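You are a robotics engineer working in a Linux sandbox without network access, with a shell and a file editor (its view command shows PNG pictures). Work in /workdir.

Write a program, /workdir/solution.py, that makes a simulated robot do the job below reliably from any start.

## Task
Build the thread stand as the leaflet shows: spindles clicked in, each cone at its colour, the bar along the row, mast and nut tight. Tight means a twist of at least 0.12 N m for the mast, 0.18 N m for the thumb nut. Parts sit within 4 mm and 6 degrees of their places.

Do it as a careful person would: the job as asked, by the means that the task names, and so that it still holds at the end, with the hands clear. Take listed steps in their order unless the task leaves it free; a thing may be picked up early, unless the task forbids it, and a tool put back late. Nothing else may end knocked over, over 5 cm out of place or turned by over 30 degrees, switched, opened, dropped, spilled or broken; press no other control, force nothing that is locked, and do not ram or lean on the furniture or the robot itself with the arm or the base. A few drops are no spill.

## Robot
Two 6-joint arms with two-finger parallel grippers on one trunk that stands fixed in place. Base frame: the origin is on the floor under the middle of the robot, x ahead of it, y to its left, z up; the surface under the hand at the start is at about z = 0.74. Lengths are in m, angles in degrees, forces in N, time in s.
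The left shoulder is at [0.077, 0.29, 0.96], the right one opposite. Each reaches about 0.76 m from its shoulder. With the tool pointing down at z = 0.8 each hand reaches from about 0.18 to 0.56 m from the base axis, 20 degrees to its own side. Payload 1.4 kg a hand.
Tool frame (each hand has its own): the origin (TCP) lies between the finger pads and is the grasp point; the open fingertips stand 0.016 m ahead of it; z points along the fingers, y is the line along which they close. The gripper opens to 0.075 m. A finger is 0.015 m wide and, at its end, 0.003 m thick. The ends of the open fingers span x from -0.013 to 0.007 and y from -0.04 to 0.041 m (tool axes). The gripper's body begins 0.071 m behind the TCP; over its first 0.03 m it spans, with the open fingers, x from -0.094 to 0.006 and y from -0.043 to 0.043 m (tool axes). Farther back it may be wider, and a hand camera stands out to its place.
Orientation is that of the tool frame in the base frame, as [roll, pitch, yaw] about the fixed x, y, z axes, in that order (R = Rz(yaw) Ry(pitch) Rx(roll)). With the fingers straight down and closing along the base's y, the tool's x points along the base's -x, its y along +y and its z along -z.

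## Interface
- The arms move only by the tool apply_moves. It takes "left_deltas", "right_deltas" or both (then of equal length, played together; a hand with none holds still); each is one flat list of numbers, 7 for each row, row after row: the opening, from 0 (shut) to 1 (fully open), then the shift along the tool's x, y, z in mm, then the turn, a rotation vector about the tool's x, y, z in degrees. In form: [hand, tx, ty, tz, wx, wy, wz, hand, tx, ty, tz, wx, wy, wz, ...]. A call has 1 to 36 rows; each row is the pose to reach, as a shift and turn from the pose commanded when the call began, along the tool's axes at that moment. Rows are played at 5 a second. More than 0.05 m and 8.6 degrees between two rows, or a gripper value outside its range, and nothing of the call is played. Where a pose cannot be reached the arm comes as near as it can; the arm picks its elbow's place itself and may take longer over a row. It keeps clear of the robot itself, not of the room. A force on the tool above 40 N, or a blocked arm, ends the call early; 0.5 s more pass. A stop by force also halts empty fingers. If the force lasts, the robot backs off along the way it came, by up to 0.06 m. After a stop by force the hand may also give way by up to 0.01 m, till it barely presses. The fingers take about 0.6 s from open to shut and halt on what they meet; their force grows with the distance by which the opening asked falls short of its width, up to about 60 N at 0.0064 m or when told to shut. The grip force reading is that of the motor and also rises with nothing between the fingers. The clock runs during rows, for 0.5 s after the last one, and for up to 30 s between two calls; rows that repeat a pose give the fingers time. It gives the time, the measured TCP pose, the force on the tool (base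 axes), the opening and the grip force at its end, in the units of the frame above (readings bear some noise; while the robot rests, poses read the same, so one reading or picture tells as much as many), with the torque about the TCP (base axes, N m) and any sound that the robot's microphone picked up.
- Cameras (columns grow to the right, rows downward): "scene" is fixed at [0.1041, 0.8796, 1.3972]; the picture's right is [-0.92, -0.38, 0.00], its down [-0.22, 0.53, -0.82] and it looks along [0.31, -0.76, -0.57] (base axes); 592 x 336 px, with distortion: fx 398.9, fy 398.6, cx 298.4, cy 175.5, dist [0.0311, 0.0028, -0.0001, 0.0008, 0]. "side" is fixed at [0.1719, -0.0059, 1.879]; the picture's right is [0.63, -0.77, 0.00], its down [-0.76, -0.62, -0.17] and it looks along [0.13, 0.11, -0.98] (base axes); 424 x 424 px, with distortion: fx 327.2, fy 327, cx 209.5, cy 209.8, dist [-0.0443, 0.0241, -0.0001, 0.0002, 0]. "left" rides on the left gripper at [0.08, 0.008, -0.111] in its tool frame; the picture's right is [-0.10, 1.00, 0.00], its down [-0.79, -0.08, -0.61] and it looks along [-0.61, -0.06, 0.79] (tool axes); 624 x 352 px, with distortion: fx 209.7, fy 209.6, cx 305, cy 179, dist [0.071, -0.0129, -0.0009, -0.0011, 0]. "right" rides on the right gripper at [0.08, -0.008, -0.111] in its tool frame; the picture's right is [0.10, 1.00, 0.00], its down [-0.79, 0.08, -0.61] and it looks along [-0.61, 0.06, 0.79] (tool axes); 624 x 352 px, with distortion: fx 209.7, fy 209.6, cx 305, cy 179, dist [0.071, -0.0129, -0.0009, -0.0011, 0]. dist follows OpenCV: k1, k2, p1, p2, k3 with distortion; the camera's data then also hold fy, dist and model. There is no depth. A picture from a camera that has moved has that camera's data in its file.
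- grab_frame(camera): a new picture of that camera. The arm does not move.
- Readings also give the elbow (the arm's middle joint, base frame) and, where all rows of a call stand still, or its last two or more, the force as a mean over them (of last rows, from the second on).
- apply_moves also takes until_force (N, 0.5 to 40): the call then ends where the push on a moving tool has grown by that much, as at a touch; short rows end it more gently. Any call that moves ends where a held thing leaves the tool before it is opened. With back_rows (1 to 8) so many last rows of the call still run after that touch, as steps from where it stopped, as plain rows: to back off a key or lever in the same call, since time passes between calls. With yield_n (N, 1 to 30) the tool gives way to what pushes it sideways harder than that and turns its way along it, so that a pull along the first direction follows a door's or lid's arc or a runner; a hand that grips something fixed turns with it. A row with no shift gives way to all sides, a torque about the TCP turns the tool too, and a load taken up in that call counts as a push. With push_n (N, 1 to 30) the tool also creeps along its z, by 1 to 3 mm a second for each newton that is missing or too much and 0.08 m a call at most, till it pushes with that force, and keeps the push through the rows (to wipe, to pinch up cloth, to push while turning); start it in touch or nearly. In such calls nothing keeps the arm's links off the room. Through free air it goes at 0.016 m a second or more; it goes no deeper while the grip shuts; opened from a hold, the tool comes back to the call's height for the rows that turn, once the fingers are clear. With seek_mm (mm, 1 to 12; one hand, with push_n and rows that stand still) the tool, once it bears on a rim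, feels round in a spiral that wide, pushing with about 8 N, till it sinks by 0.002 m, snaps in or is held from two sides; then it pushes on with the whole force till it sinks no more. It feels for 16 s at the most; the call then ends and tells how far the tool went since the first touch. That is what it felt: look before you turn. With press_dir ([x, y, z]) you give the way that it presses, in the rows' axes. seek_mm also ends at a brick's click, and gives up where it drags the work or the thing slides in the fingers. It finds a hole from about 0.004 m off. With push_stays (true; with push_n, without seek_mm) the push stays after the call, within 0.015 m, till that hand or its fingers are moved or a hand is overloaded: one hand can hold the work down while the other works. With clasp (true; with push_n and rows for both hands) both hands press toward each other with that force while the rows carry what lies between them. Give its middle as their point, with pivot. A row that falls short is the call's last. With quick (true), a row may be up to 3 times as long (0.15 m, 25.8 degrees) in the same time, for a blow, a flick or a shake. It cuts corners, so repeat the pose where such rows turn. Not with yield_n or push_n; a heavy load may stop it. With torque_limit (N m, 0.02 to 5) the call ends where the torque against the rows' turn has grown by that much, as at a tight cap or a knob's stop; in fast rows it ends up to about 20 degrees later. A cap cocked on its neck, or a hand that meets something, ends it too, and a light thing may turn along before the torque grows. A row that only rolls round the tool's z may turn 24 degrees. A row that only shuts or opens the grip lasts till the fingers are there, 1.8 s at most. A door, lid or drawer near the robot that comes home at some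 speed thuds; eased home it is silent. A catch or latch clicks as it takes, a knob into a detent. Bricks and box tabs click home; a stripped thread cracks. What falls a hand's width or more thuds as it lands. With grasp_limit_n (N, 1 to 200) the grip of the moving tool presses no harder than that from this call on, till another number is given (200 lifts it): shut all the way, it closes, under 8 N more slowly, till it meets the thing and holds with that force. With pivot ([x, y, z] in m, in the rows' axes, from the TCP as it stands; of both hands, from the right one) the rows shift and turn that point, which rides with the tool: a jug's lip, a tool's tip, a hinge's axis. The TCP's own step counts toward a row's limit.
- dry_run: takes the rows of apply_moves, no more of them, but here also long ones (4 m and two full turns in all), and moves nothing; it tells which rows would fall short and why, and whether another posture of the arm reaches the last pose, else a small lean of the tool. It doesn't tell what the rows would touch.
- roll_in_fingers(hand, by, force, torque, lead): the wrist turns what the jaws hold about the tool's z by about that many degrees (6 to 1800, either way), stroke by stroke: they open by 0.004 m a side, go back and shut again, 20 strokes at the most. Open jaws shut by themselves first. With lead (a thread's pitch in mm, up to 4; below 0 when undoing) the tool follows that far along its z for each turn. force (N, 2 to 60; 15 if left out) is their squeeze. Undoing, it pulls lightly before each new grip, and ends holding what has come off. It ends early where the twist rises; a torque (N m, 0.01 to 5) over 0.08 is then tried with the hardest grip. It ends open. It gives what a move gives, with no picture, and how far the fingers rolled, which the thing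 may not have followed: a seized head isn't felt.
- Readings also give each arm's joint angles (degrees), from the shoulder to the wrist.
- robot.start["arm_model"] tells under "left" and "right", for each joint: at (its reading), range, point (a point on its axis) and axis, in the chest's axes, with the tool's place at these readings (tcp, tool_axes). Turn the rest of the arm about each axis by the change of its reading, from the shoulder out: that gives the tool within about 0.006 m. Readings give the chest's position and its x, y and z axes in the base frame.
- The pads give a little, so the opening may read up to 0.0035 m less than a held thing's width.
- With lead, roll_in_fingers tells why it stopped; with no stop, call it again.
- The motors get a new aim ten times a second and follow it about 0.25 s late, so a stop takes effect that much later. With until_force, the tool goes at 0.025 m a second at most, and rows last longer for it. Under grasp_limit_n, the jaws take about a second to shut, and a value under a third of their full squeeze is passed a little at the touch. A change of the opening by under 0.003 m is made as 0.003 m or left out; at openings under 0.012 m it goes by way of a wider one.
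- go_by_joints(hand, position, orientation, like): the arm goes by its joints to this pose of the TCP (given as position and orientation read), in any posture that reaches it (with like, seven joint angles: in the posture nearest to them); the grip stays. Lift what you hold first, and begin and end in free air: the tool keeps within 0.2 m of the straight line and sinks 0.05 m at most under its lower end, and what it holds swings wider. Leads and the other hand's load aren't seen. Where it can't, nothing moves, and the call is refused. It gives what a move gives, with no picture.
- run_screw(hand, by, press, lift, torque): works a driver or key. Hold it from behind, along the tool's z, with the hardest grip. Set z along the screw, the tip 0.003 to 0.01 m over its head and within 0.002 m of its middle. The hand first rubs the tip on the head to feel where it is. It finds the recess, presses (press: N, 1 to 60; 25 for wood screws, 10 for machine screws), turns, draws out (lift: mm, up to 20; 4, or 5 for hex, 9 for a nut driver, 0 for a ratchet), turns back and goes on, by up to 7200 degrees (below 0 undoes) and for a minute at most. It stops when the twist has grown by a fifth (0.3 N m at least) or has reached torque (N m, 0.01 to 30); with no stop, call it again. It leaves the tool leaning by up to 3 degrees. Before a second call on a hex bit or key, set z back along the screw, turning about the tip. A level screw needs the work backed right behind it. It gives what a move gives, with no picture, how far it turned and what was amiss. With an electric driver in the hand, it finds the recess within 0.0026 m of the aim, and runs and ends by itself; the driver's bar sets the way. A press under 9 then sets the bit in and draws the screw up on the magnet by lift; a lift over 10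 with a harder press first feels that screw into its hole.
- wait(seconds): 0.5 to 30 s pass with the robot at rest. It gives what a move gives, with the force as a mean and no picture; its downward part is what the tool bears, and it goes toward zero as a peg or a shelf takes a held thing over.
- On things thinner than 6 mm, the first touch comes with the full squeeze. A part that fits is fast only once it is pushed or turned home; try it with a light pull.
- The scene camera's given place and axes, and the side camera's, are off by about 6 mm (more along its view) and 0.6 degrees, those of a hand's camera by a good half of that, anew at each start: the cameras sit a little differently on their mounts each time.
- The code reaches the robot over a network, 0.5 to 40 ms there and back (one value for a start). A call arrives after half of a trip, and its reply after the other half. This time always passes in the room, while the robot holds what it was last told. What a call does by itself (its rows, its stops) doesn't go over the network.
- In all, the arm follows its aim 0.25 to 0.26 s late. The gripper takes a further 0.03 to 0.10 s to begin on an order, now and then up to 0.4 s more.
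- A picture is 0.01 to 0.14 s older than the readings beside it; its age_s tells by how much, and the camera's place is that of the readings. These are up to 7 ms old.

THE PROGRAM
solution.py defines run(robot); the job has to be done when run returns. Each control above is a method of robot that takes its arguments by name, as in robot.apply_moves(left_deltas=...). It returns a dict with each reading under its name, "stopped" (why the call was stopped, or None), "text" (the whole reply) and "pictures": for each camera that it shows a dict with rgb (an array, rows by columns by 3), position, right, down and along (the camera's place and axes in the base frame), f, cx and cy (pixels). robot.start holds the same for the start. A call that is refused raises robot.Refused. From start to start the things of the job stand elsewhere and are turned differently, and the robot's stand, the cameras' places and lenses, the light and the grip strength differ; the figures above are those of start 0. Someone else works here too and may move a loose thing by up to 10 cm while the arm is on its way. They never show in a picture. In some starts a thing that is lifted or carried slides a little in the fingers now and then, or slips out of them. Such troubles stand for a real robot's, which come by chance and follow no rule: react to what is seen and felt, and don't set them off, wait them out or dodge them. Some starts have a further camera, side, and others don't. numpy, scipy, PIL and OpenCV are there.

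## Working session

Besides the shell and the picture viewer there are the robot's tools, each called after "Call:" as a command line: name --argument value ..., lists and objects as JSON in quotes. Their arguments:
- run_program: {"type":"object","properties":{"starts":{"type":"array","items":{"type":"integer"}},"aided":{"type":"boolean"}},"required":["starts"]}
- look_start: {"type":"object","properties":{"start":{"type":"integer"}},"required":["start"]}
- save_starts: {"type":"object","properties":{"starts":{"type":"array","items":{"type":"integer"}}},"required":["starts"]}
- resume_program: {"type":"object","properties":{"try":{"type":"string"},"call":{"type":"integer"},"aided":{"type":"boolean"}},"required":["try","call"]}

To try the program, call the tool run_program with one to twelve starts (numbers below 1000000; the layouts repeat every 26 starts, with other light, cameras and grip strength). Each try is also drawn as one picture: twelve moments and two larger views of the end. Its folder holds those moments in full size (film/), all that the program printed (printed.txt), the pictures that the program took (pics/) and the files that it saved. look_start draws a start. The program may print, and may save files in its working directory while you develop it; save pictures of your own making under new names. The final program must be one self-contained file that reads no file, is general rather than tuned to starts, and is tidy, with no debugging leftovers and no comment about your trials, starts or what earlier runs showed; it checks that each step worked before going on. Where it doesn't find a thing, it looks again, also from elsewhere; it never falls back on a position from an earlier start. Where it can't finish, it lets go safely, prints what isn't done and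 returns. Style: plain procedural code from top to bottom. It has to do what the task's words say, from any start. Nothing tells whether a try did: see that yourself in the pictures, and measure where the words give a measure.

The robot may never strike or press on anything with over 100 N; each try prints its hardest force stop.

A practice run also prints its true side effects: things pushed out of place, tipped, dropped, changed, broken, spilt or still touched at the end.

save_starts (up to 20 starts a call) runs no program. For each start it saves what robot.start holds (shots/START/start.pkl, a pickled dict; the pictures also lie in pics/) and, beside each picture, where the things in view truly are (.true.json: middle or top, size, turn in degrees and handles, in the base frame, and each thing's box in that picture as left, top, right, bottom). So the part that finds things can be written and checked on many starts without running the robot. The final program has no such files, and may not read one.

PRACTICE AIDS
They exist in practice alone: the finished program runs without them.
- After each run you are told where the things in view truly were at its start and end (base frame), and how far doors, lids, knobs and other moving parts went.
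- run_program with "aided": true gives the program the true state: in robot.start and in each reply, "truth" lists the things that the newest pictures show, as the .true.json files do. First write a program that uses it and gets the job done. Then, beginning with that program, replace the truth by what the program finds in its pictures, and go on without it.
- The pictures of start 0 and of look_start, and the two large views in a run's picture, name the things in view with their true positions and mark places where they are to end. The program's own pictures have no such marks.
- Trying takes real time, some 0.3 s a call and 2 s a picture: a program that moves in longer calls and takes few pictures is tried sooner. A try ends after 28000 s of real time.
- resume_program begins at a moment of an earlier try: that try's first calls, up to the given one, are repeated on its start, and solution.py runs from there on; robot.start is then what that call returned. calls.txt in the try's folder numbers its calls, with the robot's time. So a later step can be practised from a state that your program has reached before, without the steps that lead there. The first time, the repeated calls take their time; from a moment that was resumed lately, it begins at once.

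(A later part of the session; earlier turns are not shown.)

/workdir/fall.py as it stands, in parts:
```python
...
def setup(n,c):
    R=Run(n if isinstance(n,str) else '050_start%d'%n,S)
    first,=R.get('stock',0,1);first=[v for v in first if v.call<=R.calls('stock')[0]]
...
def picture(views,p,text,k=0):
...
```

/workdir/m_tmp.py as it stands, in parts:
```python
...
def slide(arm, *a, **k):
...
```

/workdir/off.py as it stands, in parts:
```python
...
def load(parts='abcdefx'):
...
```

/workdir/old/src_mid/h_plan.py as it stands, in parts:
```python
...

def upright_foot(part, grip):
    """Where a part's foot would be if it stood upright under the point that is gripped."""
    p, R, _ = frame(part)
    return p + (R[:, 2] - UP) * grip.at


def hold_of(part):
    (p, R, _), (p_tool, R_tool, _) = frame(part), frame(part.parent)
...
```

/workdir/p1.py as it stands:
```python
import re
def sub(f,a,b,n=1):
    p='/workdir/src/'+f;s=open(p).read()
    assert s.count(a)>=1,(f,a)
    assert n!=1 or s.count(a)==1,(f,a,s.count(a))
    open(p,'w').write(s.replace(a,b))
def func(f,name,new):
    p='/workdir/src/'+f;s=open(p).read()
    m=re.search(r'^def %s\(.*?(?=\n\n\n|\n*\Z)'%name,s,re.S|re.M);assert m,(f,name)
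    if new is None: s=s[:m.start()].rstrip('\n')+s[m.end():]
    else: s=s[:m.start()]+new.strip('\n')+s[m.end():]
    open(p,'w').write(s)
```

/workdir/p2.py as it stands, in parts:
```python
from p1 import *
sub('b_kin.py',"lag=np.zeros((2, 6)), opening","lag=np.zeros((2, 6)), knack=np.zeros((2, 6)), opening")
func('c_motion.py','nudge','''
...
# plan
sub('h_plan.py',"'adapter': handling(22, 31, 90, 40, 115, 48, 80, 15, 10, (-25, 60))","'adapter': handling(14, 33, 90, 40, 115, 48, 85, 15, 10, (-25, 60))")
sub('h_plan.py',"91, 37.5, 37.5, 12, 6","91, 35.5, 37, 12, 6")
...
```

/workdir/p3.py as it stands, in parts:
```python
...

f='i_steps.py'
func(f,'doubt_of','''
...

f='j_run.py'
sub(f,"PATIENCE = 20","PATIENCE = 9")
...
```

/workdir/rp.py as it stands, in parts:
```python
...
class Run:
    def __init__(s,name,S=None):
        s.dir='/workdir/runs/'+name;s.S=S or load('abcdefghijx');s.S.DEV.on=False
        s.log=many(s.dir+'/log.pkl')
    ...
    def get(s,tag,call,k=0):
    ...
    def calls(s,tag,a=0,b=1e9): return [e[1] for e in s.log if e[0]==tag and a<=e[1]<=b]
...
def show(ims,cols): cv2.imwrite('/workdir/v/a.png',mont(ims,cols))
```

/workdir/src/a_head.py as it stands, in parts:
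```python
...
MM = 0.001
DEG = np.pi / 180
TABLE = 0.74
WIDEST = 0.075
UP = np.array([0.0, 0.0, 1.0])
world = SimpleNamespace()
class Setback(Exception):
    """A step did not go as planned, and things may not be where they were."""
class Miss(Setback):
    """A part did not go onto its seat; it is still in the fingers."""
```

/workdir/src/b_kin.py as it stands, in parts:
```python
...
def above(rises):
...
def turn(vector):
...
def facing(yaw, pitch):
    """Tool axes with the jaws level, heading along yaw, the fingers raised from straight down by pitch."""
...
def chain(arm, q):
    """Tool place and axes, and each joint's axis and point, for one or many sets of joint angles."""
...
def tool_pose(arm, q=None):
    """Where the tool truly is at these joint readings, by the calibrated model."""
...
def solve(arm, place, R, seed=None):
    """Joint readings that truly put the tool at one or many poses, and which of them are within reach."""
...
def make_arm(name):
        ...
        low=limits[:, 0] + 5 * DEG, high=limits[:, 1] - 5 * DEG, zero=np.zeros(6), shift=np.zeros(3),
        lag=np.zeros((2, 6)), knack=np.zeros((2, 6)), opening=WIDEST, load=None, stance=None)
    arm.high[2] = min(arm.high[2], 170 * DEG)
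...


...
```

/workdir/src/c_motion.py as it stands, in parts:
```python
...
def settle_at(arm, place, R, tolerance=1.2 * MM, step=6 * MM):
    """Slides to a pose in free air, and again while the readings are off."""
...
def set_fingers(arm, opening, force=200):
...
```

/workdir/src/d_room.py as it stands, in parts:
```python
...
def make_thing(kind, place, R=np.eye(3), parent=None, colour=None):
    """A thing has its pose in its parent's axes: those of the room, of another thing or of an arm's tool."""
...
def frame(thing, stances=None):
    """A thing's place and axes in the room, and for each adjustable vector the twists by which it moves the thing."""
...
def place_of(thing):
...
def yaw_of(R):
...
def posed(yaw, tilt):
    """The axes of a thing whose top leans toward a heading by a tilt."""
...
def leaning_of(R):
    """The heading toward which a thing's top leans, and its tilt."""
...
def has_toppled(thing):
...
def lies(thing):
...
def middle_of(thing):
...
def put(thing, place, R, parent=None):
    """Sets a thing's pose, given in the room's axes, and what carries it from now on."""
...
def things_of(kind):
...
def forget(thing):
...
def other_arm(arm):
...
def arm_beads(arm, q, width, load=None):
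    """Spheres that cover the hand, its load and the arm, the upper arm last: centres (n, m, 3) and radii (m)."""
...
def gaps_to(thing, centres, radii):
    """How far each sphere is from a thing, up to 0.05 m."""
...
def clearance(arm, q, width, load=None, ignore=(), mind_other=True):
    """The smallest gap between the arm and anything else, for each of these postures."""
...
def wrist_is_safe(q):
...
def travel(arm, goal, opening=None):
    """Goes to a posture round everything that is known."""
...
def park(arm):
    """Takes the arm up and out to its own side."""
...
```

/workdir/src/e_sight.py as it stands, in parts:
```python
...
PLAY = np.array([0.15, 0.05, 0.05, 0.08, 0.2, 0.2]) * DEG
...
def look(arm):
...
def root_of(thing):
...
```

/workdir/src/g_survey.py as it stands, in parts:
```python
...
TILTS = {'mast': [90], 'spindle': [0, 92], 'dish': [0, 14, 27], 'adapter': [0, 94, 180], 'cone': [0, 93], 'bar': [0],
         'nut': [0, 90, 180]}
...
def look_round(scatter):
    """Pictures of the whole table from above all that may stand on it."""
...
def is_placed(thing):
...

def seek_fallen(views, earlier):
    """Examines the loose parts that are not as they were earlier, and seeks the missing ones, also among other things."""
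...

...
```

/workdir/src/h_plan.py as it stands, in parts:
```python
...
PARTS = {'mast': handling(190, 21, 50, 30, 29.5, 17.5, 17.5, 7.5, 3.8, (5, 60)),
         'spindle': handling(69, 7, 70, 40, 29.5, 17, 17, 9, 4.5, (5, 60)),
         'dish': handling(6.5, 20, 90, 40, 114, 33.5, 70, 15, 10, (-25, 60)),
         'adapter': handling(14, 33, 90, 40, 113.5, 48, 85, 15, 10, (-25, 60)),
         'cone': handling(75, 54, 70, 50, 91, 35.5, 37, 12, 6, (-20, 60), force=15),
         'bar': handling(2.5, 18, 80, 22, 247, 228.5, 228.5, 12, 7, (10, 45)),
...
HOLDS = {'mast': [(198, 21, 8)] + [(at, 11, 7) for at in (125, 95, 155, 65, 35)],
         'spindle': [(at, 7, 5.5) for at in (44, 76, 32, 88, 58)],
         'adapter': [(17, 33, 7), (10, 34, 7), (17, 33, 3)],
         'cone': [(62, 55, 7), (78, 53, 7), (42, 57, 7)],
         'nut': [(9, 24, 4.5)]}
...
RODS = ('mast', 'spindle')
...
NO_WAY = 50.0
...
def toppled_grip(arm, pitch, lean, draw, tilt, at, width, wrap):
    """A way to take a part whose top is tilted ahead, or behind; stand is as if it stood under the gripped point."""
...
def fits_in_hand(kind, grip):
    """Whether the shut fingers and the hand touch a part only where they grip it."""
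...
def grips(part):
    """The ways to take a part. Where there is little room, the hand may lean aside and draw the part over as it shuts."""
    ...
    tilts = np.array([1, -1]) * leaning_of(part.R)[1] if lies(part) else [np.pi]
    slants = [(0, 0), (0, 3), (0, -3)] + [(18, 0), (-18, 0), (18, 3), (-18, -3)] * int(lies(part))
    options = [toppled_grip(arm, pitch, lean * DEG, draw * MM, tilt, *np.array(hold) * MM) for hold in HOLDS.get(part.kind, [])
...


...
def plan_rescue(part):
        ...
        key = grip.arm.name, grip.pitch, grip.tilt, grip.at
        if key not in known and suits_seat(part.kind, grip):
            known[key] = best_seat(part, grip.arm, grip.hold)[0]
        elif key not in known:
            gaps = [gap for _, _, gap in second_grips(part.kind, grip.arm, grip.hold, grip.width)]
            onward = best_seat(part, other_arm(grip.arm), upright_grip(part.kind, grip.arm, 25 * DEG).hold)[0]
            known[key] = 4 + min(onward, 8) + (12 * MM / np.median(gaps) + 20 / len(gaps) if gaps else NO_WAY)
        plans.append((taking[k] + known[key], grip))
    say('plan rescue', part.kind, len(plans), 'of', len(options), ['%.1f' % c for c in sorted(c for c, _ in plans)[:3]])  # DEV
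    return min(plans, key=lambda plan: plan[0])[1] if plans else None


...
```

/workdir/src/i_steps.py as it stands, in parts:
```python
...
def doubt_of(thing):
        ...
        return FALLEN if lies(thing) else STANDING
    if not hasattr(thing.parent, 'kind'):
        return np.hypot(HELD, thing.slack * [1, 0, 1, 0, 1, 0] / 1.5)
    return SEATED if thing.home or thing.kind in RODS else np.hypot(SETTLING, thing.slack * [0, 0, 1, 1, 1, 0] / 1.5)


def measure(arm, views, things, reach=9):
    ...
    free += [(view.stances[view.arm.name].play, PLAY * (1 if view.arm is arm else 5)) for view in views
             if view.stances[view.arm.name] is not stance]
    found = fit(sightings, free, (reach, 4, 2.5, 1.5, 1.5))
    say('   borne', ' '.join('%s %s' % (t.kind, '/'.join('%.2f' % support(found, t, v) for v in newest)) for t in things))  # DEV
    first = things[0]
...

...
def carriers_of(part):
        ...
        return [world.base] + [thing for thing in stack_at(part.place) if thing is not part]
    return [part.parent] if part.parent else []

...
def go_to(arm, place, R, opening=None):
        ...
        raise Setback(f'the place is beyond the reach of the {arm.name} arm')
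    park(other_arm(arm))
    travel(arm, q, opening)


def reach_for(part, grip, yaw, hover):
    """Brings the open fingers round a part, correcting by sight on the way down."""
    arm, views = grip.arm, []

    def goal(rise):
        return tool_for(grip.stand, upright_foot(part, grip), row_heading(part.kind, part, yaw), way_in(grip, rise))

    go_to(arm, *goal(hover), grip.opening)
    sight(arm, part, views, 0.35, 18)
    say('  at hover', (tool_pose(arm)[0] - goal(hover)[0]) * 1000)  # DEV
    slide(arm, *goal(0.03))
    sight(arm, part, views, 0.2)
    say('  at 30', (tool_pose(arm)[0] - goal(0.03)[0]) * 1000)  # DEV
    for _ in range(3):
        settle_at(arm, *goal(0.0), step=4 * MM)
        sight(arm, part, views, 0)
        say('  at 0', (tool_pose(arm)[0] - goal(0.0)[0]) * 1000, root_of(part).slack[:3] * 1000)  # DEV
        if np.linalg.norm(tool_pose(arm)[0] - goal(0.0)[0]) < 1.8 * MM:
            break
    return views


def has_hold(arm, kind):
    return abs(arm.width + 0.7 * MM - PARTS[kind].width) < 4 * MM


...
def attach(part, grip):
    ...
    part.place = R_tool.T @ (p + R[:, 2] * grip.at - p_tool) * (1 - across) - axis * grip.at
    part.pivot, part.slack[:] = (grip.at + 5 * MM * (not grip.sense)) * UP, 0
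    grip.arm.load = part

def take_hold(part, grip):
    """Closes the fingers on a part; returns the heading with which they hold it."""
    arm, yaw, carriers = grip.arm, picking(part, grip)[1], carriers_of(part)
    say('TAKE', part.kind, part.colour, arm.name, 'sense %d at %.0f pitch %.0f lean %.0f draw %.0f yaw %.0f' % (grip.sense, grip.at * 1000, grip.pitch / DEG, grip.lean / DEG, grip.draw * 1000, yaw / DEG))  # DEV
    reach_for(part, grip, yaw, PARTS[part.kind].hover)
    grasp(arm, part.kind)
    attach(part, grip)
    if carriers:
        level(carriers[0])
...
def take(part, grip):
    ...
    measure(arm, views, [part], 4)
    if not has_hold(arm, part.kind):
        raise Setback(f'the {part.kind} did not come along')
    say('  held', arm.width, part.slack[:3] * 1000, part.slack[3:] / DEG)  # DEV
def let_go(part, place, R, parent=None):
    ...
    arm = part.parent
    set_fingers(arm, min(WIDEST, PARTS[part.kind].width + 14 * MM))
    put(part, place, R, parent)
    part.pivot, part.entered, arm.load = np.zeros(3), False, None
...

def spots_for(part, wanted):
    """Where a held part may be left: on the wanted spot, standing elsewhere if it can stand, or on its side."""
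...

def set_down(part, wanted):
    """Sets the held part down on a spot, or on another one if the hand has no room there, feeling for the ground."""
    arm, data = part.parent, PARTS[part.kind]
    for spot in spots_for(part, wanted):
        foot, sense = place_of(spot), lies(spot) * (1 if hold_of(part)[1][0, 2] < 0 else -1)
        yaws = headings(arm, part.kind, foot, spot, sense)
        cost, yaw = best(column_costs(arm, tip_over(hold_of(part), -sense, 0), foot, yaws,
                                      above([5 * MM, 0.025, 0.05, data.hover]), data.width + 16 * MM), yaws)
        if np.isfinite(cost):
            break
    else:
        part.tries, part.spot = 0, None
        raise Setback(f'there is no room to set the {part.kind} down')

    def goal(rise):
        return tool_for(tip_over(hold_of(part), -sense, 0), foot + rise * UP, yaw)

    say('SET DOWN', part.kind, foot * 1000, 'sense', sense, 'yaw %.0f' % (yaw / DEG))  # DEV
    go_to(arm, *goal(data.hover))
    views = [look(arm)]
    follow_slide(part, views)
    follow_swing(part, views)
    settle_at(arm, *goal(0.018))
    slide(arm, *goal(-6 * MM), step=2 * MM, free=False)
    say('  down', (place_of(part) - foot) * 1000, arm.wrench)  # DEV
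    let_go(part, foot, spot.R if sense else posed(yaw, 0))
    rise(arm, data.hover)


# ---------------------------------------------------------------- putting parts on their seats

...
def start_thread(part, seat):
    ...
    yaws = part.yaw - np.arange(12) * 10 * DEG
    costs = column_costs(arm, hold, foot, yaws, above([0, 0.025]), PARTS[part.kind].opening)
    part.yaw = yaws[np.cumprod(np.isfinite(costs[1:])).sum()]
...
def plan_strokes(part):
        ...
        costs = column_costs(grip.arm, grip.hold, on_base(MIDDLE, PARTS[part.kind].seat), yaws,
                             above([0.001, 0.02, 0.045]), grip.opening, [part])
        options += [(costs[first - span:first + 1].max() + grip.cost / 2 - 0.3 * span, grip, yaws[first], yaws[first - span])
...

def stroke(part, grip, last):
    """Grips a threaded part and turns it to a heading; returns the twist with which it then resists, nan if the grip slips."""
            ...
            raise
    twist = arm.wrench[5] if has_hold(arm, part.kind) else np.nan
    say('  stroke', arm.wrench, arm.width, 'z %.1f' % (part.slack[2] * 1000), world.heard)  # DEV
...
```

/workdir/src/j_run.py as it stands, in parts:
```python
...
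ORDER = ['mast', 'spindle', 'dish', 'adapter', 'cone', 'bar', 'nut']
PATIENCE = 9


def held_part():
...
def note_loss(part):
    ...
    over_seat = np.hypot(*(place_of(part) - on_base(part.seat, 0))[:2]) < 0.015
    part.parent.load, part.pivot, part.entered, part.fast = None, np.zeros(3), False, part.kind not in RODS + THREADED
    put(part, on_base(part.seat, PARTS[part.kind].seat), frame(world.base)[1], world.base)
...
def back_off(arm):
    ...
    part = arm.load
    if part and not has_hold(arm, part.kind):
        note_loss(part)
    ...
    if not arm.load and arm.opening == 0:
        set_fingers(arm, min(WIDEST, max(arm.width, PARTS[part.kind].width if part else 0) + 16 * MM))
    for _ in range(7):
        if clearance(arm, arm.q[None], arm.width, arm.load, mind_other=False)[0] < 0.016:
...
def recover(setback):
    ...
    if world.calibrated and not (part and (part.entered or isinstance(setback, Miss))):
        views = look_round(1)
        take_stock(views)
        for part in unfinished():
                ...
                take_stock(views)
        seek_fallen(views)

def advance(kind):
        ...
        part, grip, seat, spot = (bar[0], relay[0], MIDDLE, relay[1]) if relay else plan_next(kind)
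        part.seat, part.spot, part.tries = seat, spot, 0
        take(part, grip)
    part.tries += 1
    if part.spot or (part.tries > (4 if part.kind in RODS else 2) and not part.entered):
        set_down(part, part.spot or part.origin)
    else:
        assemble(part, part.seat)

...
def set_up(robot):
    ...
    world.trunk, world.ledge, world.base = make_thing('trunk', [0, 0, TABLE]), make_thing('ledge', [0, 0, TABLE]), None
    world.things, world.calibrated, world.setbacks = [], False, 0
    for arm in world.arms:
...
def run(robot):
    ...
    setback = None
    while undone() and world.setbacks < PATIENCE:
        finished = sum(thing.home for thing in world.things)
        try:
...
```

```bash
cd /workdir; export OMP_NUM_THREADS=1 OPENBLAS_NUM_THREADS=1; cat > /tmp/e.py <<'EOF'
from p1 import *
sub('h_plan.py',"(-18, -3)] * int(lies(part))","(-18, -3)] * int(lies(part) and part.kind != 'spindle')")
sub('h_plan.py','''        if key not in known and suits_seat(part.kind, grip):
            known[key] = best_seat(part, grip.arm, grip.hold)[0]
        elif key not in known:
''','''        if key not in known:
''')
sub('h_plan.py',''' if gaps else NO_WAY)
''',''' if gaps else NO_WAY)
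            if suits_seat(part.kind, grip):
                known[key] = min(known[key], best_seat(part, grip.arm, grip.hold)[0])
''')
sub('b_kin.py',"opening=WIDEST, load=None,","opening=WIDEST, due=0.0, load=None,")
I='i_steps.py'
sub(I,"    if not hasattr(thing.parent, 'kind'):\n        return np.hypot(HELD","    if is_held(thing):\n        return np.hypot(HELD")
sub(I,'''             if view.stances[view.arm.name] is not stance]
''','''             if view.stances[view.arm.name] is not stance]
    free += [(view.stances[other_arm(arm).name].play, 5 * PLAY) for view in views if things[-1] is other_arm(arm).load]
''')
sub(I,"    return [part.parent] if part.parent else []","    return [part.parent] if hasattr(part.parent, 'kind') else []")
sub(I,"    park(other_arm(arm))\n    travel(arm, q, opening)","    if not other_arm(arm).load:\n        park(other_arm(arm))\n    travel(arm, q, opening)")
func(I,'reach_for','''
def reach_for(part, grip, yaw, hover):
    """Brings the open fingers round a part, correcting by sight on the way down; round a toppled one they may touch the ground."""
    arm, views, last = grip.arm, [], 0.01 * bool(grip.tilt)

    def goal(rise):
        return gripping(part, grip, row_heading(part.kind, part, yaw), rise)

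    go_to(arm, *goal(hover), grip.opening)
    sight(arm, part, views, 0.35, 18)
    say('  at hover', (tool_pose(arm)[0] - goal(hover)[0]) * 1000)  # DEV
    (settle_at if last or is_held(part) else slide)(arm, *goal(0.03))
    sight(arm, part, views, 0.2)
    say('  at 30', (tool_pose(arm)[0] - goal(0.03)[0]) * 1000)  # DEV
    for _ in range(3):
        settle_at(arm, *goal(last), step=4 * MM)
        sight(arm, part, views, 0)
        say('  at 0', (tool_pose(arm)[0] - goal(last)[0]) * 1000, root_of(part).slack[:3] * 1000)  # DEV
        if np.linalg.norm(tool_pose(arm)[0] - goal(last)[0]) < 1.8 * MM:
            break
    if last:
        slide(arm, *goal(0.0), step=2 * MM, free=False)
        say('  down', (tool_pose(arm)[0] - goal(0.0)[0]) * 1000, arm.wrench[:3])  # DEV
    return views
''')
func(I,'has_hold','''
def has_hold(arm):
    return abs(arm.width + 0.7 * MM - arm.due) < 4 * MM
''')
func(I,'grasp','''
def grasp(part, grip):
    grip.arm.due = grip.width
    set_fingers(grip.arm, 0, PARTS[part.kind].force)
    if not has_hold(grip.arm):
        say('  width', grip.arm.width)  # DEV
        set_fingers(grip.arm, grip.opening)
        raise Setback(f'the fingers did not close on the {part.kind}')
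''')
sub(I,"(grip.at + 5 * MM * (not grip.sense)) * UP, 0\n    grip.arm.load = part","(grip.at + 5 * MM * (not grip.tilt)) * UP, 0\n    grip.arm.load, part.grip, part.tries = part, grip, 0")
sub(I,"'sense %d at %.0f pitch %.0f lean %.0f draw %.0f yaw %.0f' % (grip.sense,","'tilt %d at %.0f pitch %.0f lean %.0f draw %.0f yaw %.0f' % (grip.tilt / DEG,")
sub(I,"    grasp(arm, part.kind)\n    attach","    grasp(part, grip)\n    attach")
sub(I,"    arm, yaw, carriers = grip.arm, picking(part, grip)[1], carriers_of(part)\n    say('TAKE', part.kind, part.colour, arm.name,","    yaw, carriers = picking(part, grip)[1], carriers_of(part)\n    say('TAKE', part.kind, part.colour, grip.arm.name,")
func(I,'take','''
def measure_hold(part):
    """Finds out how a part sits in the fingers."""
    arm = part.parent
    views = [look(arm)]
    measure(arm, views, [part], 14)
    follow_slide(part, views)
    if part.grip.tilt:
        follow_swing(part, views)
    measure(arm, views, [part], 4)
    if not has_hold(arm):
        raise Setback(f'the {part.kind} is not in the fingers')
    say('  held', arm.width, part.slack[:3] * 1000, part.slack[3:] / DEG)  # DEV


def take(part, grip):
    """Lifts a part clear of its surroundings."""
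    part.origin = make_thing(part.kind, *frame(part)[:2]) if part.parent is None and abs(part.R[2, 2]) > 0.997 else None
    arm, yaw = grip.arm, take_hold(part, grip)
    p, R = tool_pose(arm)
    lift = way_in(grip, PARTS[part.kind].hover) - way_in(grip, 0.0)
    slide(arm, p + posed(yaw, 0) @ lift, R)
    if grip.tilt:
        rise(arm, 0.14 - lift[2])
    measure_hold(part)


def pass_on(part):
    """Passes a part that is held from its side or from below to the other hand, which takes it from its top."""
    giver = part.parent
    dev_snapshot('pass', part)  # DEV
    cost, posture, grip, yaw = plan_meeting(part, giver, hold_of(part), part.grip.width)
    if np.isinf(cost):
        raise Miss(f'the hands find no way to pass the {part.kind} on')
    say('PASS', part.kind, 'cost %.1f pitch %.0f at %.0f yaw %.0f' % (cost, grip.pitch / DEG, grip.at * 1000, yaw / DEG), posture / DEG)  # DEV
    park(grip.arm)
    travel(giver, posture)
    measure_hold(part)
    reach_for(part, grip, yaw, 0.06)
    grasp(part, grip)
    set_fingers(giver, min(WIDEST, giver.due + 14 * MM))
    attach(part, grip)
    giver.load, part.origin = None, None
    draw_back(giver)
    park(giver)
    measure_hold(part)
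    part.seat = best_seat(part, grip.arm, hold_of(part))[1]
''')
sub(I,"    set_fingers(arm, min(WIDEST, PARTS[part.kind].width + 14 * MM))\n    put","    set_fingers(arm, min(WIDEST, arm.due + 14 * MM))\n    put")
func(I,'spots_for','''
def draw_back(arm):
    p, R = tool_pose(arm)
    slide(arm, p - 0.06 * R[:, 2], R, step=4 * MM)


def spots_for(part, wanted):
    """Where a held part may be left: on the wanted spot, standing elsewhere if it can stand, or on its side."""
    if wanted:
        yield wanted
    for tilt in TILTS[part.kind]:
        yield from free_spots(part, tilt) if tilt == 0 or tilt > 45 else []
''')
func(I,'set_down','''
def set_down(part, wanted):
    """Sets the held part down on a spot, or on another one if the hand has no room there, feeling for the ground."""
    arm, data = part.parent, PARTS[part.kind]

    def goal(rise):
        return tool_for(hold_of(part), spot.place + above(rise), yaw, slant=slant)

    for spot in spots_for(part, wanted):
        slant, yaws = np.eye(3), headings(arm, part.kind, spot.place, spot)
        if has_toppled(spot):
            slant, yaws = spot.R, np.arange(0, 360, 180 if lies(spot) else 15) * DEG
        yaw = yaws[:, None]
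        cost, yaw = best(way_costs(arm, goal([5 * MM, 0.025, 0.05, data.hover]), arm.due + 16 * MM), yaws)
        if np.isfinite(cost):
            break
    else:
        part.tries, part.spot = 0, None
        raise Setback(f'there is no room to set the {part.kind} down')
    say('SET DOWN', part.kind, spot.place * 1000, spot.R[:, 2], 'yaw %.0f' % (yaw / DEG))  # DEV
    go_to(arm, *goal(data.hover))
    views = [look(arm)]
    follow_slide(part, views)
    follow_swing(part, views)
    settle_at(arm, *goal(0.018))
    slide(arm, *goal(-6 * MM), step=2 * MM, free=False)
    say('  down', (place_of(part) - spot.place) * 1000, arm.wrench)  # DEV
    let_go(part, spot.place, spot.R if has_toppled(spot) else posed(yaw, 0))
    rise(arm, data.hover)
''')
sub(I,"if not has_hold(arm, part.kind):\n        raise Setback(f'the {part.kind} has left","if not has_hold(arm):\n        raise Setback(f'the {part.kind} has left")
sub(I,"costs = column_costs(arm, hold, foot, yaws, above([0, 0.025]), PARTS[part.kind].opening)","costs = column_costs(arm, hold, foot, yaws, [0, 0.025], PARTS[part.kind].opening)")
sub(I,"above([0.001, 0.02, 0.045]), grip.opening, [part])","[0.001, 0.02, 0.045], grip.opening, ignore=[part])")
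sub(I,"    grasp(arm, part.kind)\n    try:\n        swing(arm, grip.hold, upright_foot(part, grip), last","    grasp(part, grip)\n    try:\n        swing(arm, grip.hold, upright_foot(part, grip), last")
sub(I,"if has_hold(arm, part.kind) else np.nan","if has_hold(arm) else np.nan")
sub(I,"def stroke(part, grip, last):",'''def upright_foot(part, grip):
    """Where a part's foot would be if it stood upright under the point that is gripped."""
    p, R, _ = frame(part)
    return p + (R[:, 2] - UP) * grip.at


def stroke(part, grip, last):''')
J='j_run.py'
sub(J,"    part.parent.load, part.pivot,","    world.lost = SimpleNamespace(kind=part.kind, arm=part.parent, place=place_of(part))\n    part.parent.load, part.pivot,")
sub(J,"if part and not has_hold(arm, part.kind):","if part and not has_hold(arm):")
sub(J,"max(arm.width, PARTS[part.kind].width if part else 0) + 16 * MM))\n","max(arm.width, arm.due) + 16 * MM))\n    if other_arm(arm).load and np.linalg.norm(place_of(arm) - middle_of(other_arm(arm).load)) < 0.14:\n        draw_back(arm)\n")
sub(J,"        views = look_round(1)\n","        views, earlier = look_round(1), [thing for thing in world.things if thing.parent is None]\n")
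sub(J,"        seek_fallen(views)","        seek_fallen(views, earlier)")
sub(J,'''        part.seat, part.spot, part.tries = seat, spot, 0
''','''        part.seat, part.spot = seat, spot
''')
sub(J,'''    if part.spot or (part.tries > (4 if part.kind in RODS else 2) and not part.entered):
        set_down(part, part.spot or part.origin)
    else:
''','''    if part.spot or (part.tries > (4 if part.kind in RODS or part.grip.tilt else 2) and not part.entered):
        set_down(part, part.spot or part.origin)
    elif part.grip.tilt and not part.entered and (part.tries > 2 or not suits_seat(part.kind, part.grip)
                                                  or np.isinf(placing(part.parent, part.kind, hold_of(part), part.seat)[0])):
        pass_on(part)
    else:
''')
sub(J,"world.things, world.calibrated, world.setbacks = [], False, 0","world.things, world.calibrated, world.setbacks, world.lost = [], False, 0, None")
sub(J,'''    while undone() and world.setbacks < PATIENCE:
''','''    for _ in range(MOST_STEPS):
        if not undone() or world.setbacks >= PATIENCE:
            break
''')
sub(J,"PATIENCE = 9\n","PATIENCE = 9\nMOST_STEPS = 90\n")
EOF
PYTHONPATH=. python3 /tmp/e.py
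cat > e_tmp.py <<'EOF'

def main(robot):
    set_up(robot); DEV.echo=True
    L,Rr=world.arms
    world.things=[make_thing('zone',[0.4,0,TABLE])]
    mid=np.array([0.36,0,1.10])
    def rows(arm,ps,R):
        p0,R0,_,_=chain(arm,arm.aim)
        return np.c_[np.full(len(ps),arm.opening/WIDEST),(ps-p0)@R0/MM,np.tile(Rotation.from_matrix(R0.T@R).as_rotvec(degrees=True),(len(ps),1))].ravel().tolist()
    park(Rr);park(L)
    RL=facing(-75*DEG,70*DEG); RR=facing(75*DEG,70*DEG)@turn(above(90*DEG))
    q,ok=solve(L,mid,RL);say(q/DEG,ok);travel(L,q,0.04)
    q,ok=solve(Rr,mid-0.12*RR[:,2],RR);say(q/DEG,ok);travel(Rr,q,0.05)
    ps=mid-np.outer(np.arange(0.11,-0.021,-0.01),RR[:,2])
    r=robot.dry_run(right_deltas=rows(Rr,ps,RR));say(r['text'])
    for d in (0.08,0.06,0.05,0.04,0.03,0.02,0.01):
        try: slide(Rr,mid-d*RR[:,2],RR)
        except Setback as s: say(s)
        say(d,(tool_pose(Rr)[0]-mid)*1000,Rr.wrench,L.wrench)
    look(L);look(Rr)
EOF
python3 build.py dev e_tmp.py; python3 lint.py
```

```text
2536 lines
unused ['finger', 'os', 'run']
```

Call:
run_program --starts '[0]'

```text
start 0: the program ran to its end; ended at 44 s after 17 calls; force stops 0; side effects: none; picture: runs/051_start0/film.png
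truly, at the start (base frame, m): thread stand base middle [0.384, 0.077, 0.755], turned -89.0 degrees; cone dish middle [0.319, -0.189, 0.747], turned -45.0 degrees; cone adapter middle [0.617, 0.405, 0.761], turned -10.0 degrees; yellow thread cone middle [0.514, 0.336, 0.796], turned -94.0 degrees; cone dish middle [0.327, -0.311, 0.747], turned 8.0 degrees; cone adapter middle [0.575, 0.149, 0.761], turned -63.0 degrees; orange thread cone middle [0.363, 0.384, 0.796], turned -158.0 degrees; cone dish middle [0.563, -0.374, 0.747], turned -29.0 degrees; cone adapter middle [0.506, 0.075, 0.761], turned -171.0 degrees; teal thread cone middle [0.464, 0.522, 0.796], turned 143.0 degrees; cone dish middle [0.461, -0.219, 0.747], turned 4.0 degrees; cone adapter middle [0.517, 0.245, 0.761], turned -70.0 degrees; purple thread cone middle [0.317, 0.474, 0.796], turned -9.0 degrees; thread guide bar middle [0.269, 0.115, 0.758], turned -87.0 degrees; spindle middle [0.565, -0.007, 0.799], turned -80.0 degrees; spindle middle [0.572, -0.051, 0.799], turned -80.0 degrees
truly, at the end (base frame, m): thread stand base middle [0.384, 0.077, 0.755], turned -89.0 degrees; cone dish middle [0.319, -0.189, 0.747], turned -45.0 degrees; cone adapter middle [0.617, 0.405, 0.761], turned -10.0 degrees; yellow thread cone middle [0.514, 0.336, 0.796], turned -94.0 degrees; cone dish middle [0.327, -0.311, 0.747], turned 8.0 degrees; cone adapter middle [0.575, 0.149, 0.761], turned -63.0 degrees; orange thread cone middle [0.363, 0.384, 0.796], turned -158.0 degrees; cone dish middle [0.563, -0.374, 0.747], turned -29.0 degrees; cone adapter middle [0.506, 0.075, 0.761], turned -171.0 degrees; teal thread cone middle [0.464, 0.522, 0.796], turned 143.0 degrees; cone dish middle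 [0.461, -0.219, 0.747], turned 4.0 degrees; cone adapter middle [0.517, 0.245, 0.761], turned -70.0 degrees; purple thread cone middle [0.317, 0.474, 0.796], turned -9.0 degrees; thread guide bar middle [0.269, 0.115, 0.758], turned -87.0 degrees; spindle middle [0.565, -0.007, 0.799], turned -80.0 degrees; spindle middle [0.572, -0.051, 0.799], turned -80.0 degrees
   5   17.5 [ 31.85  -6.75 107.18  13.97  49.9  -17.77] True
   6   24.9 [  6.   -10.94 106.45  38.2   28.39  48.29] True
   7   30.6 every row is in reach
   8   33.4 0.08 [-19.84 -72.87  27.61] [ 0.1  -0.4   1.3  -0.04  0.01  0.01] [-0.1   0.    0.1   0.01 -0.02 -0.01]
   9   35.5 0.06 [-14.57 -53.79  20.31] [ 1.5   1.    1.3  -0.01  0.06  0.01] [-0.4   0.7   0.5   0.02  0.01  0.01]
  10   37.2 0.05 [-12.66 -45.15  16.53] [ 0.1  -0.6  -0.2  -0.01  0.01 -0.01] [-0.1   0.    0.5   0.02  0.01  0.01]
  11   38.9 0.04 [-10.04 -37.15  12.25] [ 0.5  -0.6  -0.1  -0.01  0.02 -0.02] [ 0.3   0.3   0.2  -0.01  0.02 -0.01]
  12   40.6 0.03 [ -7.87 -27.32   9.4 ] [ 0.    0.8  -0.8   0.01 -0.02  0.04] [-0.3  -0.1   0.7   0.02 -0.02  0.  ]
  13   42.4 0.02 [ -5.24 -18.7    6.21] [ 0.6  -0.1   0.9   0.01  0.   -0.01] [-0.4  -2.2  -0.7   0.01 -0.02 -0.01]
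  14   44.1 0.01 [-2.36 -9.49  3.95] [-0.9   0.7   0.    0.01  0.03  0.01] [ 1.   -0.8   0.2   0.    0.02  0.02]
  16   44.1 cpu 0.98104449
```

```bash
cd /workdir; ls runs/051_start0/pics runs/051_start0/film | head -30; python3 - <<'EOF'
import cv2,glob,numpy as np
f=sorted(glob.glob('runs/051_start0/pics/01*.png'))
ims=[cv2.imread(x)[::-1,::-1] for x in f[-2:]]
cv2.imwrite('v/a.png',np.hstack(ims))
EOF
```

```text
runs/051_start0/film:
00_0s.png
01_6s.png
02_6s.png
03_11s.png
04_17s.png
05_25s.png
06_25s.png
07_31s.png
08_37s.png
09_42s.png
10_42s.png
11_44s.png

runs/051_start0/pics:
000_left.json
000_left.png
000_right.json
000_right.png
000_scene.json
000_scene.png
000_side.json
000_side.png
023_left.json
023_left.png
024_right.json
024_right.pngTraceback (most recent call last):
  File "<stdin>", line 4, in <module>
    return _nx.concatenate(arrs, 1, dtype=dtype, casting=casting)
           ~~~~~~~~~~~~~~~^^^^^^^^^^^^^^^^^^^^^^^^^^^^^^^^^^^^^^^
ValueError: need at least one array to concatenate
```

View /workdir/v/a.png

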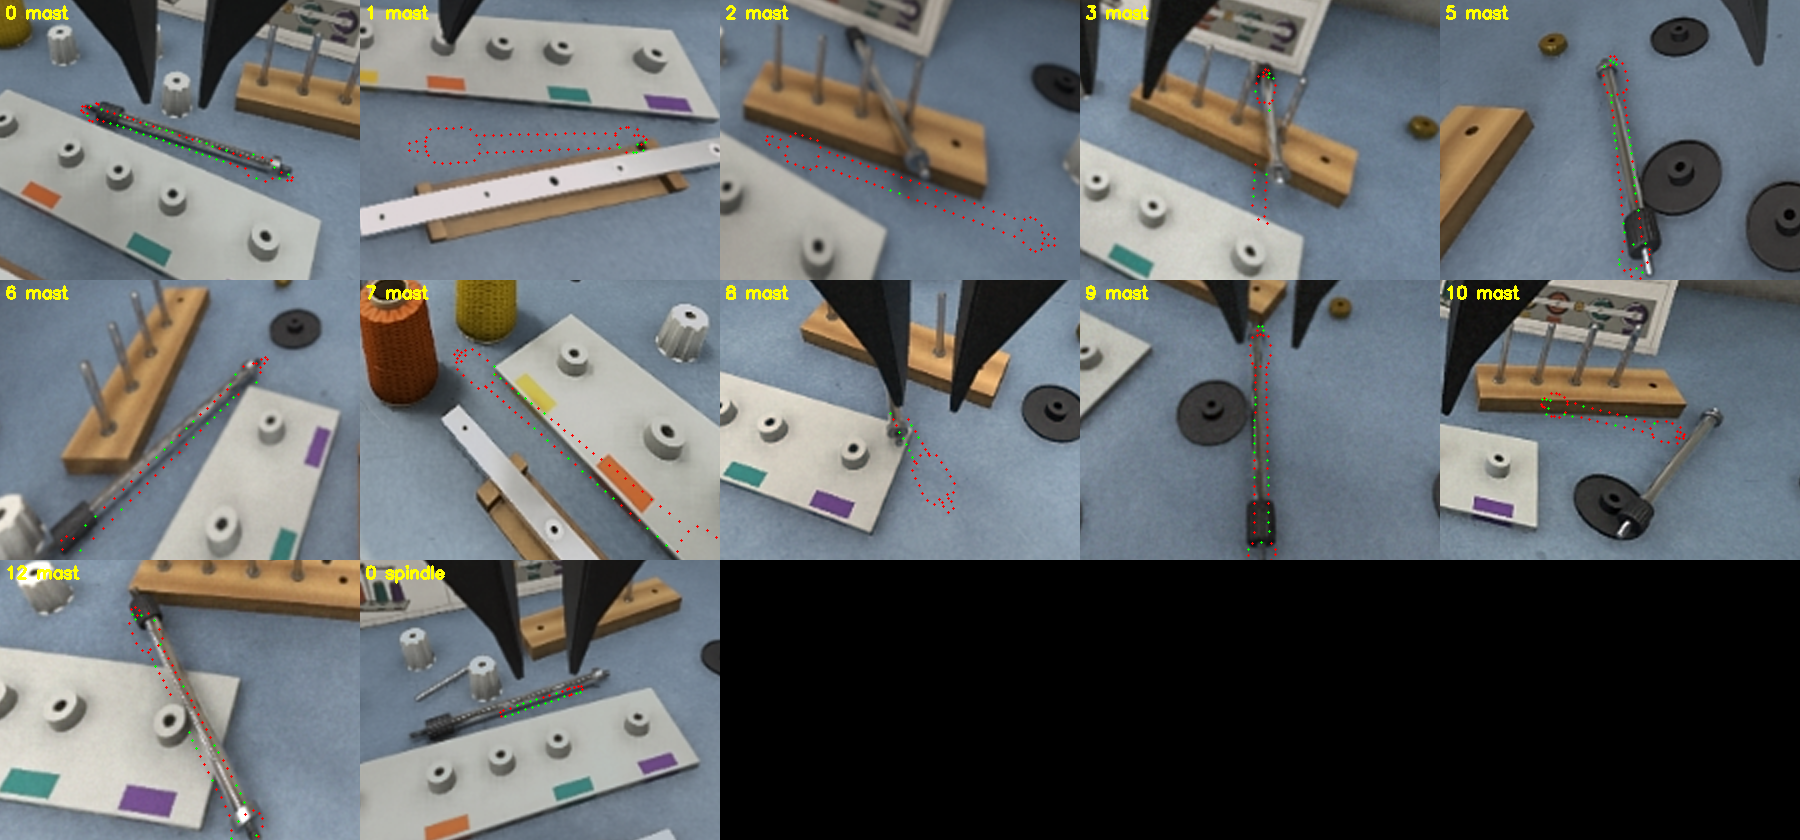

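```bash
cd /workdir; export OMP_NUM_THREADS=1 OPENBLAS_NUM_THREADS=1; cat > w19.py <<'EOF'
from rp import *
import time
S=load('abcdefghijx');S.DEV.on=False;S.DEV.echo=True;D=S.DEG
R=Run('050_start5',S);R.get('plan',600)
w=S.world;w.setbacks=0
print([ (t.kind) for t in w.things if S.is_placed(t)])
for kind,holds in S.HOLDS.items():
  for h in holds[:2]:
    out=[]
    for tilt,pitch in [(90,-20),(90,0),(90,30),(-90,-20),(-90,0),(-90,30)]+[(180,0),(180,20),(180,40)]*(kind in('nut','adapter')):
        arm=w.arms[1]
        g=S.toppled_grip(arm,pitch*D,0,0,tilt*D,*np.array(h)/1000)
        part=S.make_thing(kind,*g.hold,parent=arm);arm.load=part;w.things.append(part)
        t=time.time();o=S.second_grips(kind,arm,g.hold,g.width)
        c,q,g2,yaw=S.plan_meeting(part,arm,g.hold,g.width)
        S.forget(part);arm.load=None
        out.append('%d/%d:%s n%d c%.1f'%(tilt,pitch,'' if S.fits_in_hand(kind,g) else 'X',len(o),c))
    print(kind,h,' | '.join(out),'%.1fs'%(time.time()-t),flush=True)
EOF
cat > w20.py <<'EOF'
from rp import *
import time
S=load('abcdefghijx');S.DEV.on=False;S.DEV.echo=True;D=S.DEG
for n,c in eval(sys.argv[1]):
    R=Run('050_start%d'%n,S);kind,=R.get('plan',c);S.world.setbacks=1
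    for p in S.things_of(kind):
        if S.has_toppled(p):
            t=time.time();S.put(p,*S.frame(p)[:2]);p.R=S.posed(*S.leaning_of(p.R))
            g=S.plan_rescue(p)
            print(n,c,kind,(S.middle_of(p)*1000).round(),np.round(np.array(S.leaning_of(p.R))/D),g and '%s tilt %d pitch %d at %d lean %d draw %d'%(g.arm.name,g.tilt/D,g.pitch/D,g.at*1000,g.lean/D,g.draw*1000),'%.0fs'%(time.time()-t),flush=True)
EOF
(python3 w19.py > /tmp/a.txt 2>&1 & python3 w20.py "[(0,125),(1,166),(6,120),(7,119),(12,123),(7,290),(8,365),(9,544),(4,1124),(5,120),(2,325),(5,400),(12,380)]" > /tmp/b.txt 2>&1; wait); cat /tmp/a.txt /tmp/b.txt
```

```text
['mast']
mast (198, 21, 8) 90/-20: n0 cinf | 90/0: n0 cinf | 90/30: n0 cinf | -90/-20: n6 c2.6 | -90/0: n0 cinf | -90/30: n0 cinf 0.1s
mast (125, 11, 7) 90/-20: n4 c1.7 | 90/0: n93 c0.9 | 90/30: n96 c0.9 | -90/-20: n96 c1.5 | -90/0: n92 c1.2 | -90/30: n26 c1.1 1.0s
spindle (44, 7, 5.5) 90/-20: n3 c3.8 | 90/0: n182 c1.9 | 90/30: n285 c1.4 | -90/-20: n281 c2.3 | -90/0: n268 c1.7 | -90/30: n134 c1.1 1.1s
spindle (76, 7, 5.5) 90/-20: n0 cinf | 90/0: n3 c4.5 | 90/30: n34 c4.2 | -90/-20: n84 c4.4 | -90/0: n48 c4.5 | -90/30: n8 c4.0 1.3s
adapter (17, 33, 7) 90/-20: n0 cinf | 90/0: n6 c4.1 | 90/30: n72 c2.5 | -90/-20: n201 c3.7 | -90/0: n126 c2.2 | -90/30: n22 c3.7 | 180/0: n236 c3.6 | 180/20: n246 c5.0 | 180/40: n246 c4.1 1.2s
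adapter (10, 34, 7) 90/-20: n0 cinf | 90/0: n8 c3.7 | 90/30: n155 c2.2 | -90/-20: n247 c2.0 | -90/0: n203 c2.4 | -90/30: n36 c2.8 | 180/0: n288 c2.9 | 180/20: n288 c3.0 | 180/40: n288 c3.2 1.4s
cone (62, 55, 7) 90/-20: n0 cinf | 90/0: n20 c2.6 | 90/30: n250 c1.6 | -90/-20: n277 c2.0 | -90/0: n265 c1.4 | -90/30: n34 c2.5 0.8s
cone (78, 53, 7) 90/-20: n0 cinf | 90/0: n4 c4.1 | 90/30: n99 c1.6 | -90/-20: n213 c2.0 | -90/0: n152 c1.5 | -90/30: n17 c3.7 0.8s
nut (9, 24, 4.5) 90/-20: n0 cinf | 90/0: n0 cinf | 90/30: n0 cinf | -90/-20: n14 c2.0 | -90/0: n4 c2.2 | -90/30: n0 cinf | 180/0: n48 c3.0 | 180/20: n54 c3.0 | 180/40: n55 c2.3 0.7s
 125  369.3 plan rescue mast 222 of 1428 ['5.2', '5.2', '5.2']
0 125 mast [456.  49. 749.] [95. 90.] right tilt 90 pitch 20 at 35 lean 0 draw 0 15s
 166  525.8 plan rescue mast 86 of 1442 ['8.7', '8.7', '8.7']
1 166 mast [ 658. -192.  749.] [79. 90.] right tilt 90 pitch 10 at 35 lean 18 draw 0 13s
 120  358.0 plan rescue mast 113 of 1428 ['5.6', '6.8', '7.1']
6 120 mast [481. -82. 749.] [59. 91.] right tilt 90 pitch 40 at 95 lean 0 draw 0 15s
 119  356.7 plan rescue mast 16 of 1442 ['5.7', '5.9', '6.6']
7 119 mast [ 616. -130.  744.] [63. 90.] right tilt 90 pitch 40 at 125 lean 0 draw 0 8s
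 123  372.6 plan rescue mast 127 of 1456 ['7.0', '7.0', '7.0']
12 123 mast [ 379. -174.  761.] [44. 90.] right tilt 89 pitch 29 at 125 lean 0 draw 0 9s
 290  918.8 plan rescue spindle 0 of 600 []
7 290 spindle [581. 127. 743.] [75. 92.] None 3s
 365 1125.4 plan rescue spindle 0 of 600 []
8 365 spindle [353.   6. 756.] [125.  92.] None 2s
 544 1327.6 plan rescue adapter 0 of 840 []
9 544 adapter [518. -93. 753.] [93. 94.] None 4s
 120  361.9 plan rescue mast 230 of 1442 ['5.4', '5.4', '5.5']
5 120 mast [ 459. -306.  749.] [133.  90.] right tilt -89 pitch 0 at 95 lean 0 draw 0 8s
 347 1067.8 plan rescue spindle 0 of 600 []
2 325 spindle [613. -41. 746.] [45. 92.] None 3s
 404  968.6 plan rescue spindle 221 of 600 ['5.2', '7.0', '7.0']
5 400 spindle [ 346. -164.  745.] [-87.  92.] right tilt 91 pitch -29 at 58 lean 0 draw 3 10s
 383 1012.5 plan rescue spindle 4 of 600 ['9.0', '10.2', '11.0']
12 380 spindle [436. -73. 742.] [113.  92.] left tilt -92 pitch 40 at 44 lean 0 draw 0 3s
```

```bash
cd /workdir; export OMP_NUM_THREADS=1 OPENBLAS_NUM_THREADS=1; cat > w21.py <<'EOF'
from fall import *
D=S.DEG;ims=[]
for n,c in [(7,290),(8,365),(9,544),(12,380)]:
    R=Run('050_start%d'%n,S);k=[x for x in R.calls('seek') if x<=c+5][-1];views,=R.get('seek',k)
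    kind,=R.get('plan',c);S.world.setbacks=1
    p=[p for p in S.things_of(kind) if S.has_toppled(p)][0]
    for v in views:v.arm=S.world.arms[v.arm.name=='right']
    ims+=[picture(views,p,str(n),k) for k in (0,1,2)]
    res=[]
    for g in S.grips(p):
        yaw=S.yaw_of(p.R)+np.pi*(g.tilt<0)
        q,ok=S.solve(g.arm,*S.gripping(p,g,np.array([yaw]),[.005,.025,.05,.07]))
        if ok.all() and S.wrist_is_safe(q).all():
            gap=S.clearance(g.arm,q,g.opening,ignore=[p],mind_other=False).min()
            cen,rad=S.arm_beads(g.arm,q,g.opening)
            who=min(((S.gaps_to(t,cen,rad).min(),t.kind,int(S.gaps_to(t,cen,rad).min(0).argmin())) for t in S.world.things if t is not p))
            res.append((round(gap*1000,1),g.arm.name,int(g.tilt/D),round(g.pitch/D),round(g.at*1000),round(g.lean/D),g.draw,who[1:]))
    print(n,len(res),sorted(res)[::-1][:5])
show(ims,3)
EOF
python3 w21.py
```

```text
7 0 []
8 339 [(np.float64(1.8), 'right', 92, 20, 76, 0, 0.003, ('base', 25)), (np.float64(1.8), 'right', 92, 20, 76, 0, 0.0, ('base', 25)), (np.float64(1.8), 'right', 92, 20, 76, 0, -0.003, ('base', 25)), (np.float64(1.8), 'right', 92, 10, 76, 0, 0.003, ('base', 25)), (np.float64(1.8), 'right', 92, 10, 76, 0, 0.0, ('base', 25))]
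9 222 [(np.float64(1.7), 'right', 93, 30, 17, 18, 0.0, ('rack', 25)), (np.float64(1.7), 'right', 93, 20, 17, 18, 0.0, ('rack', 25)), (np.float64(1.7), 'right', 93, 10, 17, 18, 0.0, ('rack', 25)), (np.float64(1.7), 'right', 93, 0, 17, 18, 0.0, ('rack', 27)), (np.float64(1.7), 'right', -93, 0, 17, -18, 0.0, ('rack', 0))]
12 315 [(np.float64(6.6), 'left', -92, 40, 44, 0, -0.003, ('mast', 83)), (np.float64(4.6), 'left', -92, 40, 44, 0, 0.003, ('adapter', 21)), (np.float64(4.6), 'left', -92, 40, 44, 0, 0.0, ('adapter', 21)), (np.float64(3.5), 'left', -92, 40, 58, 0, -0.003, ('base', 78)), (np.float64(2.1), 'right', -92, 30, 44, 0, 0.003, ('mast', 86))]
```

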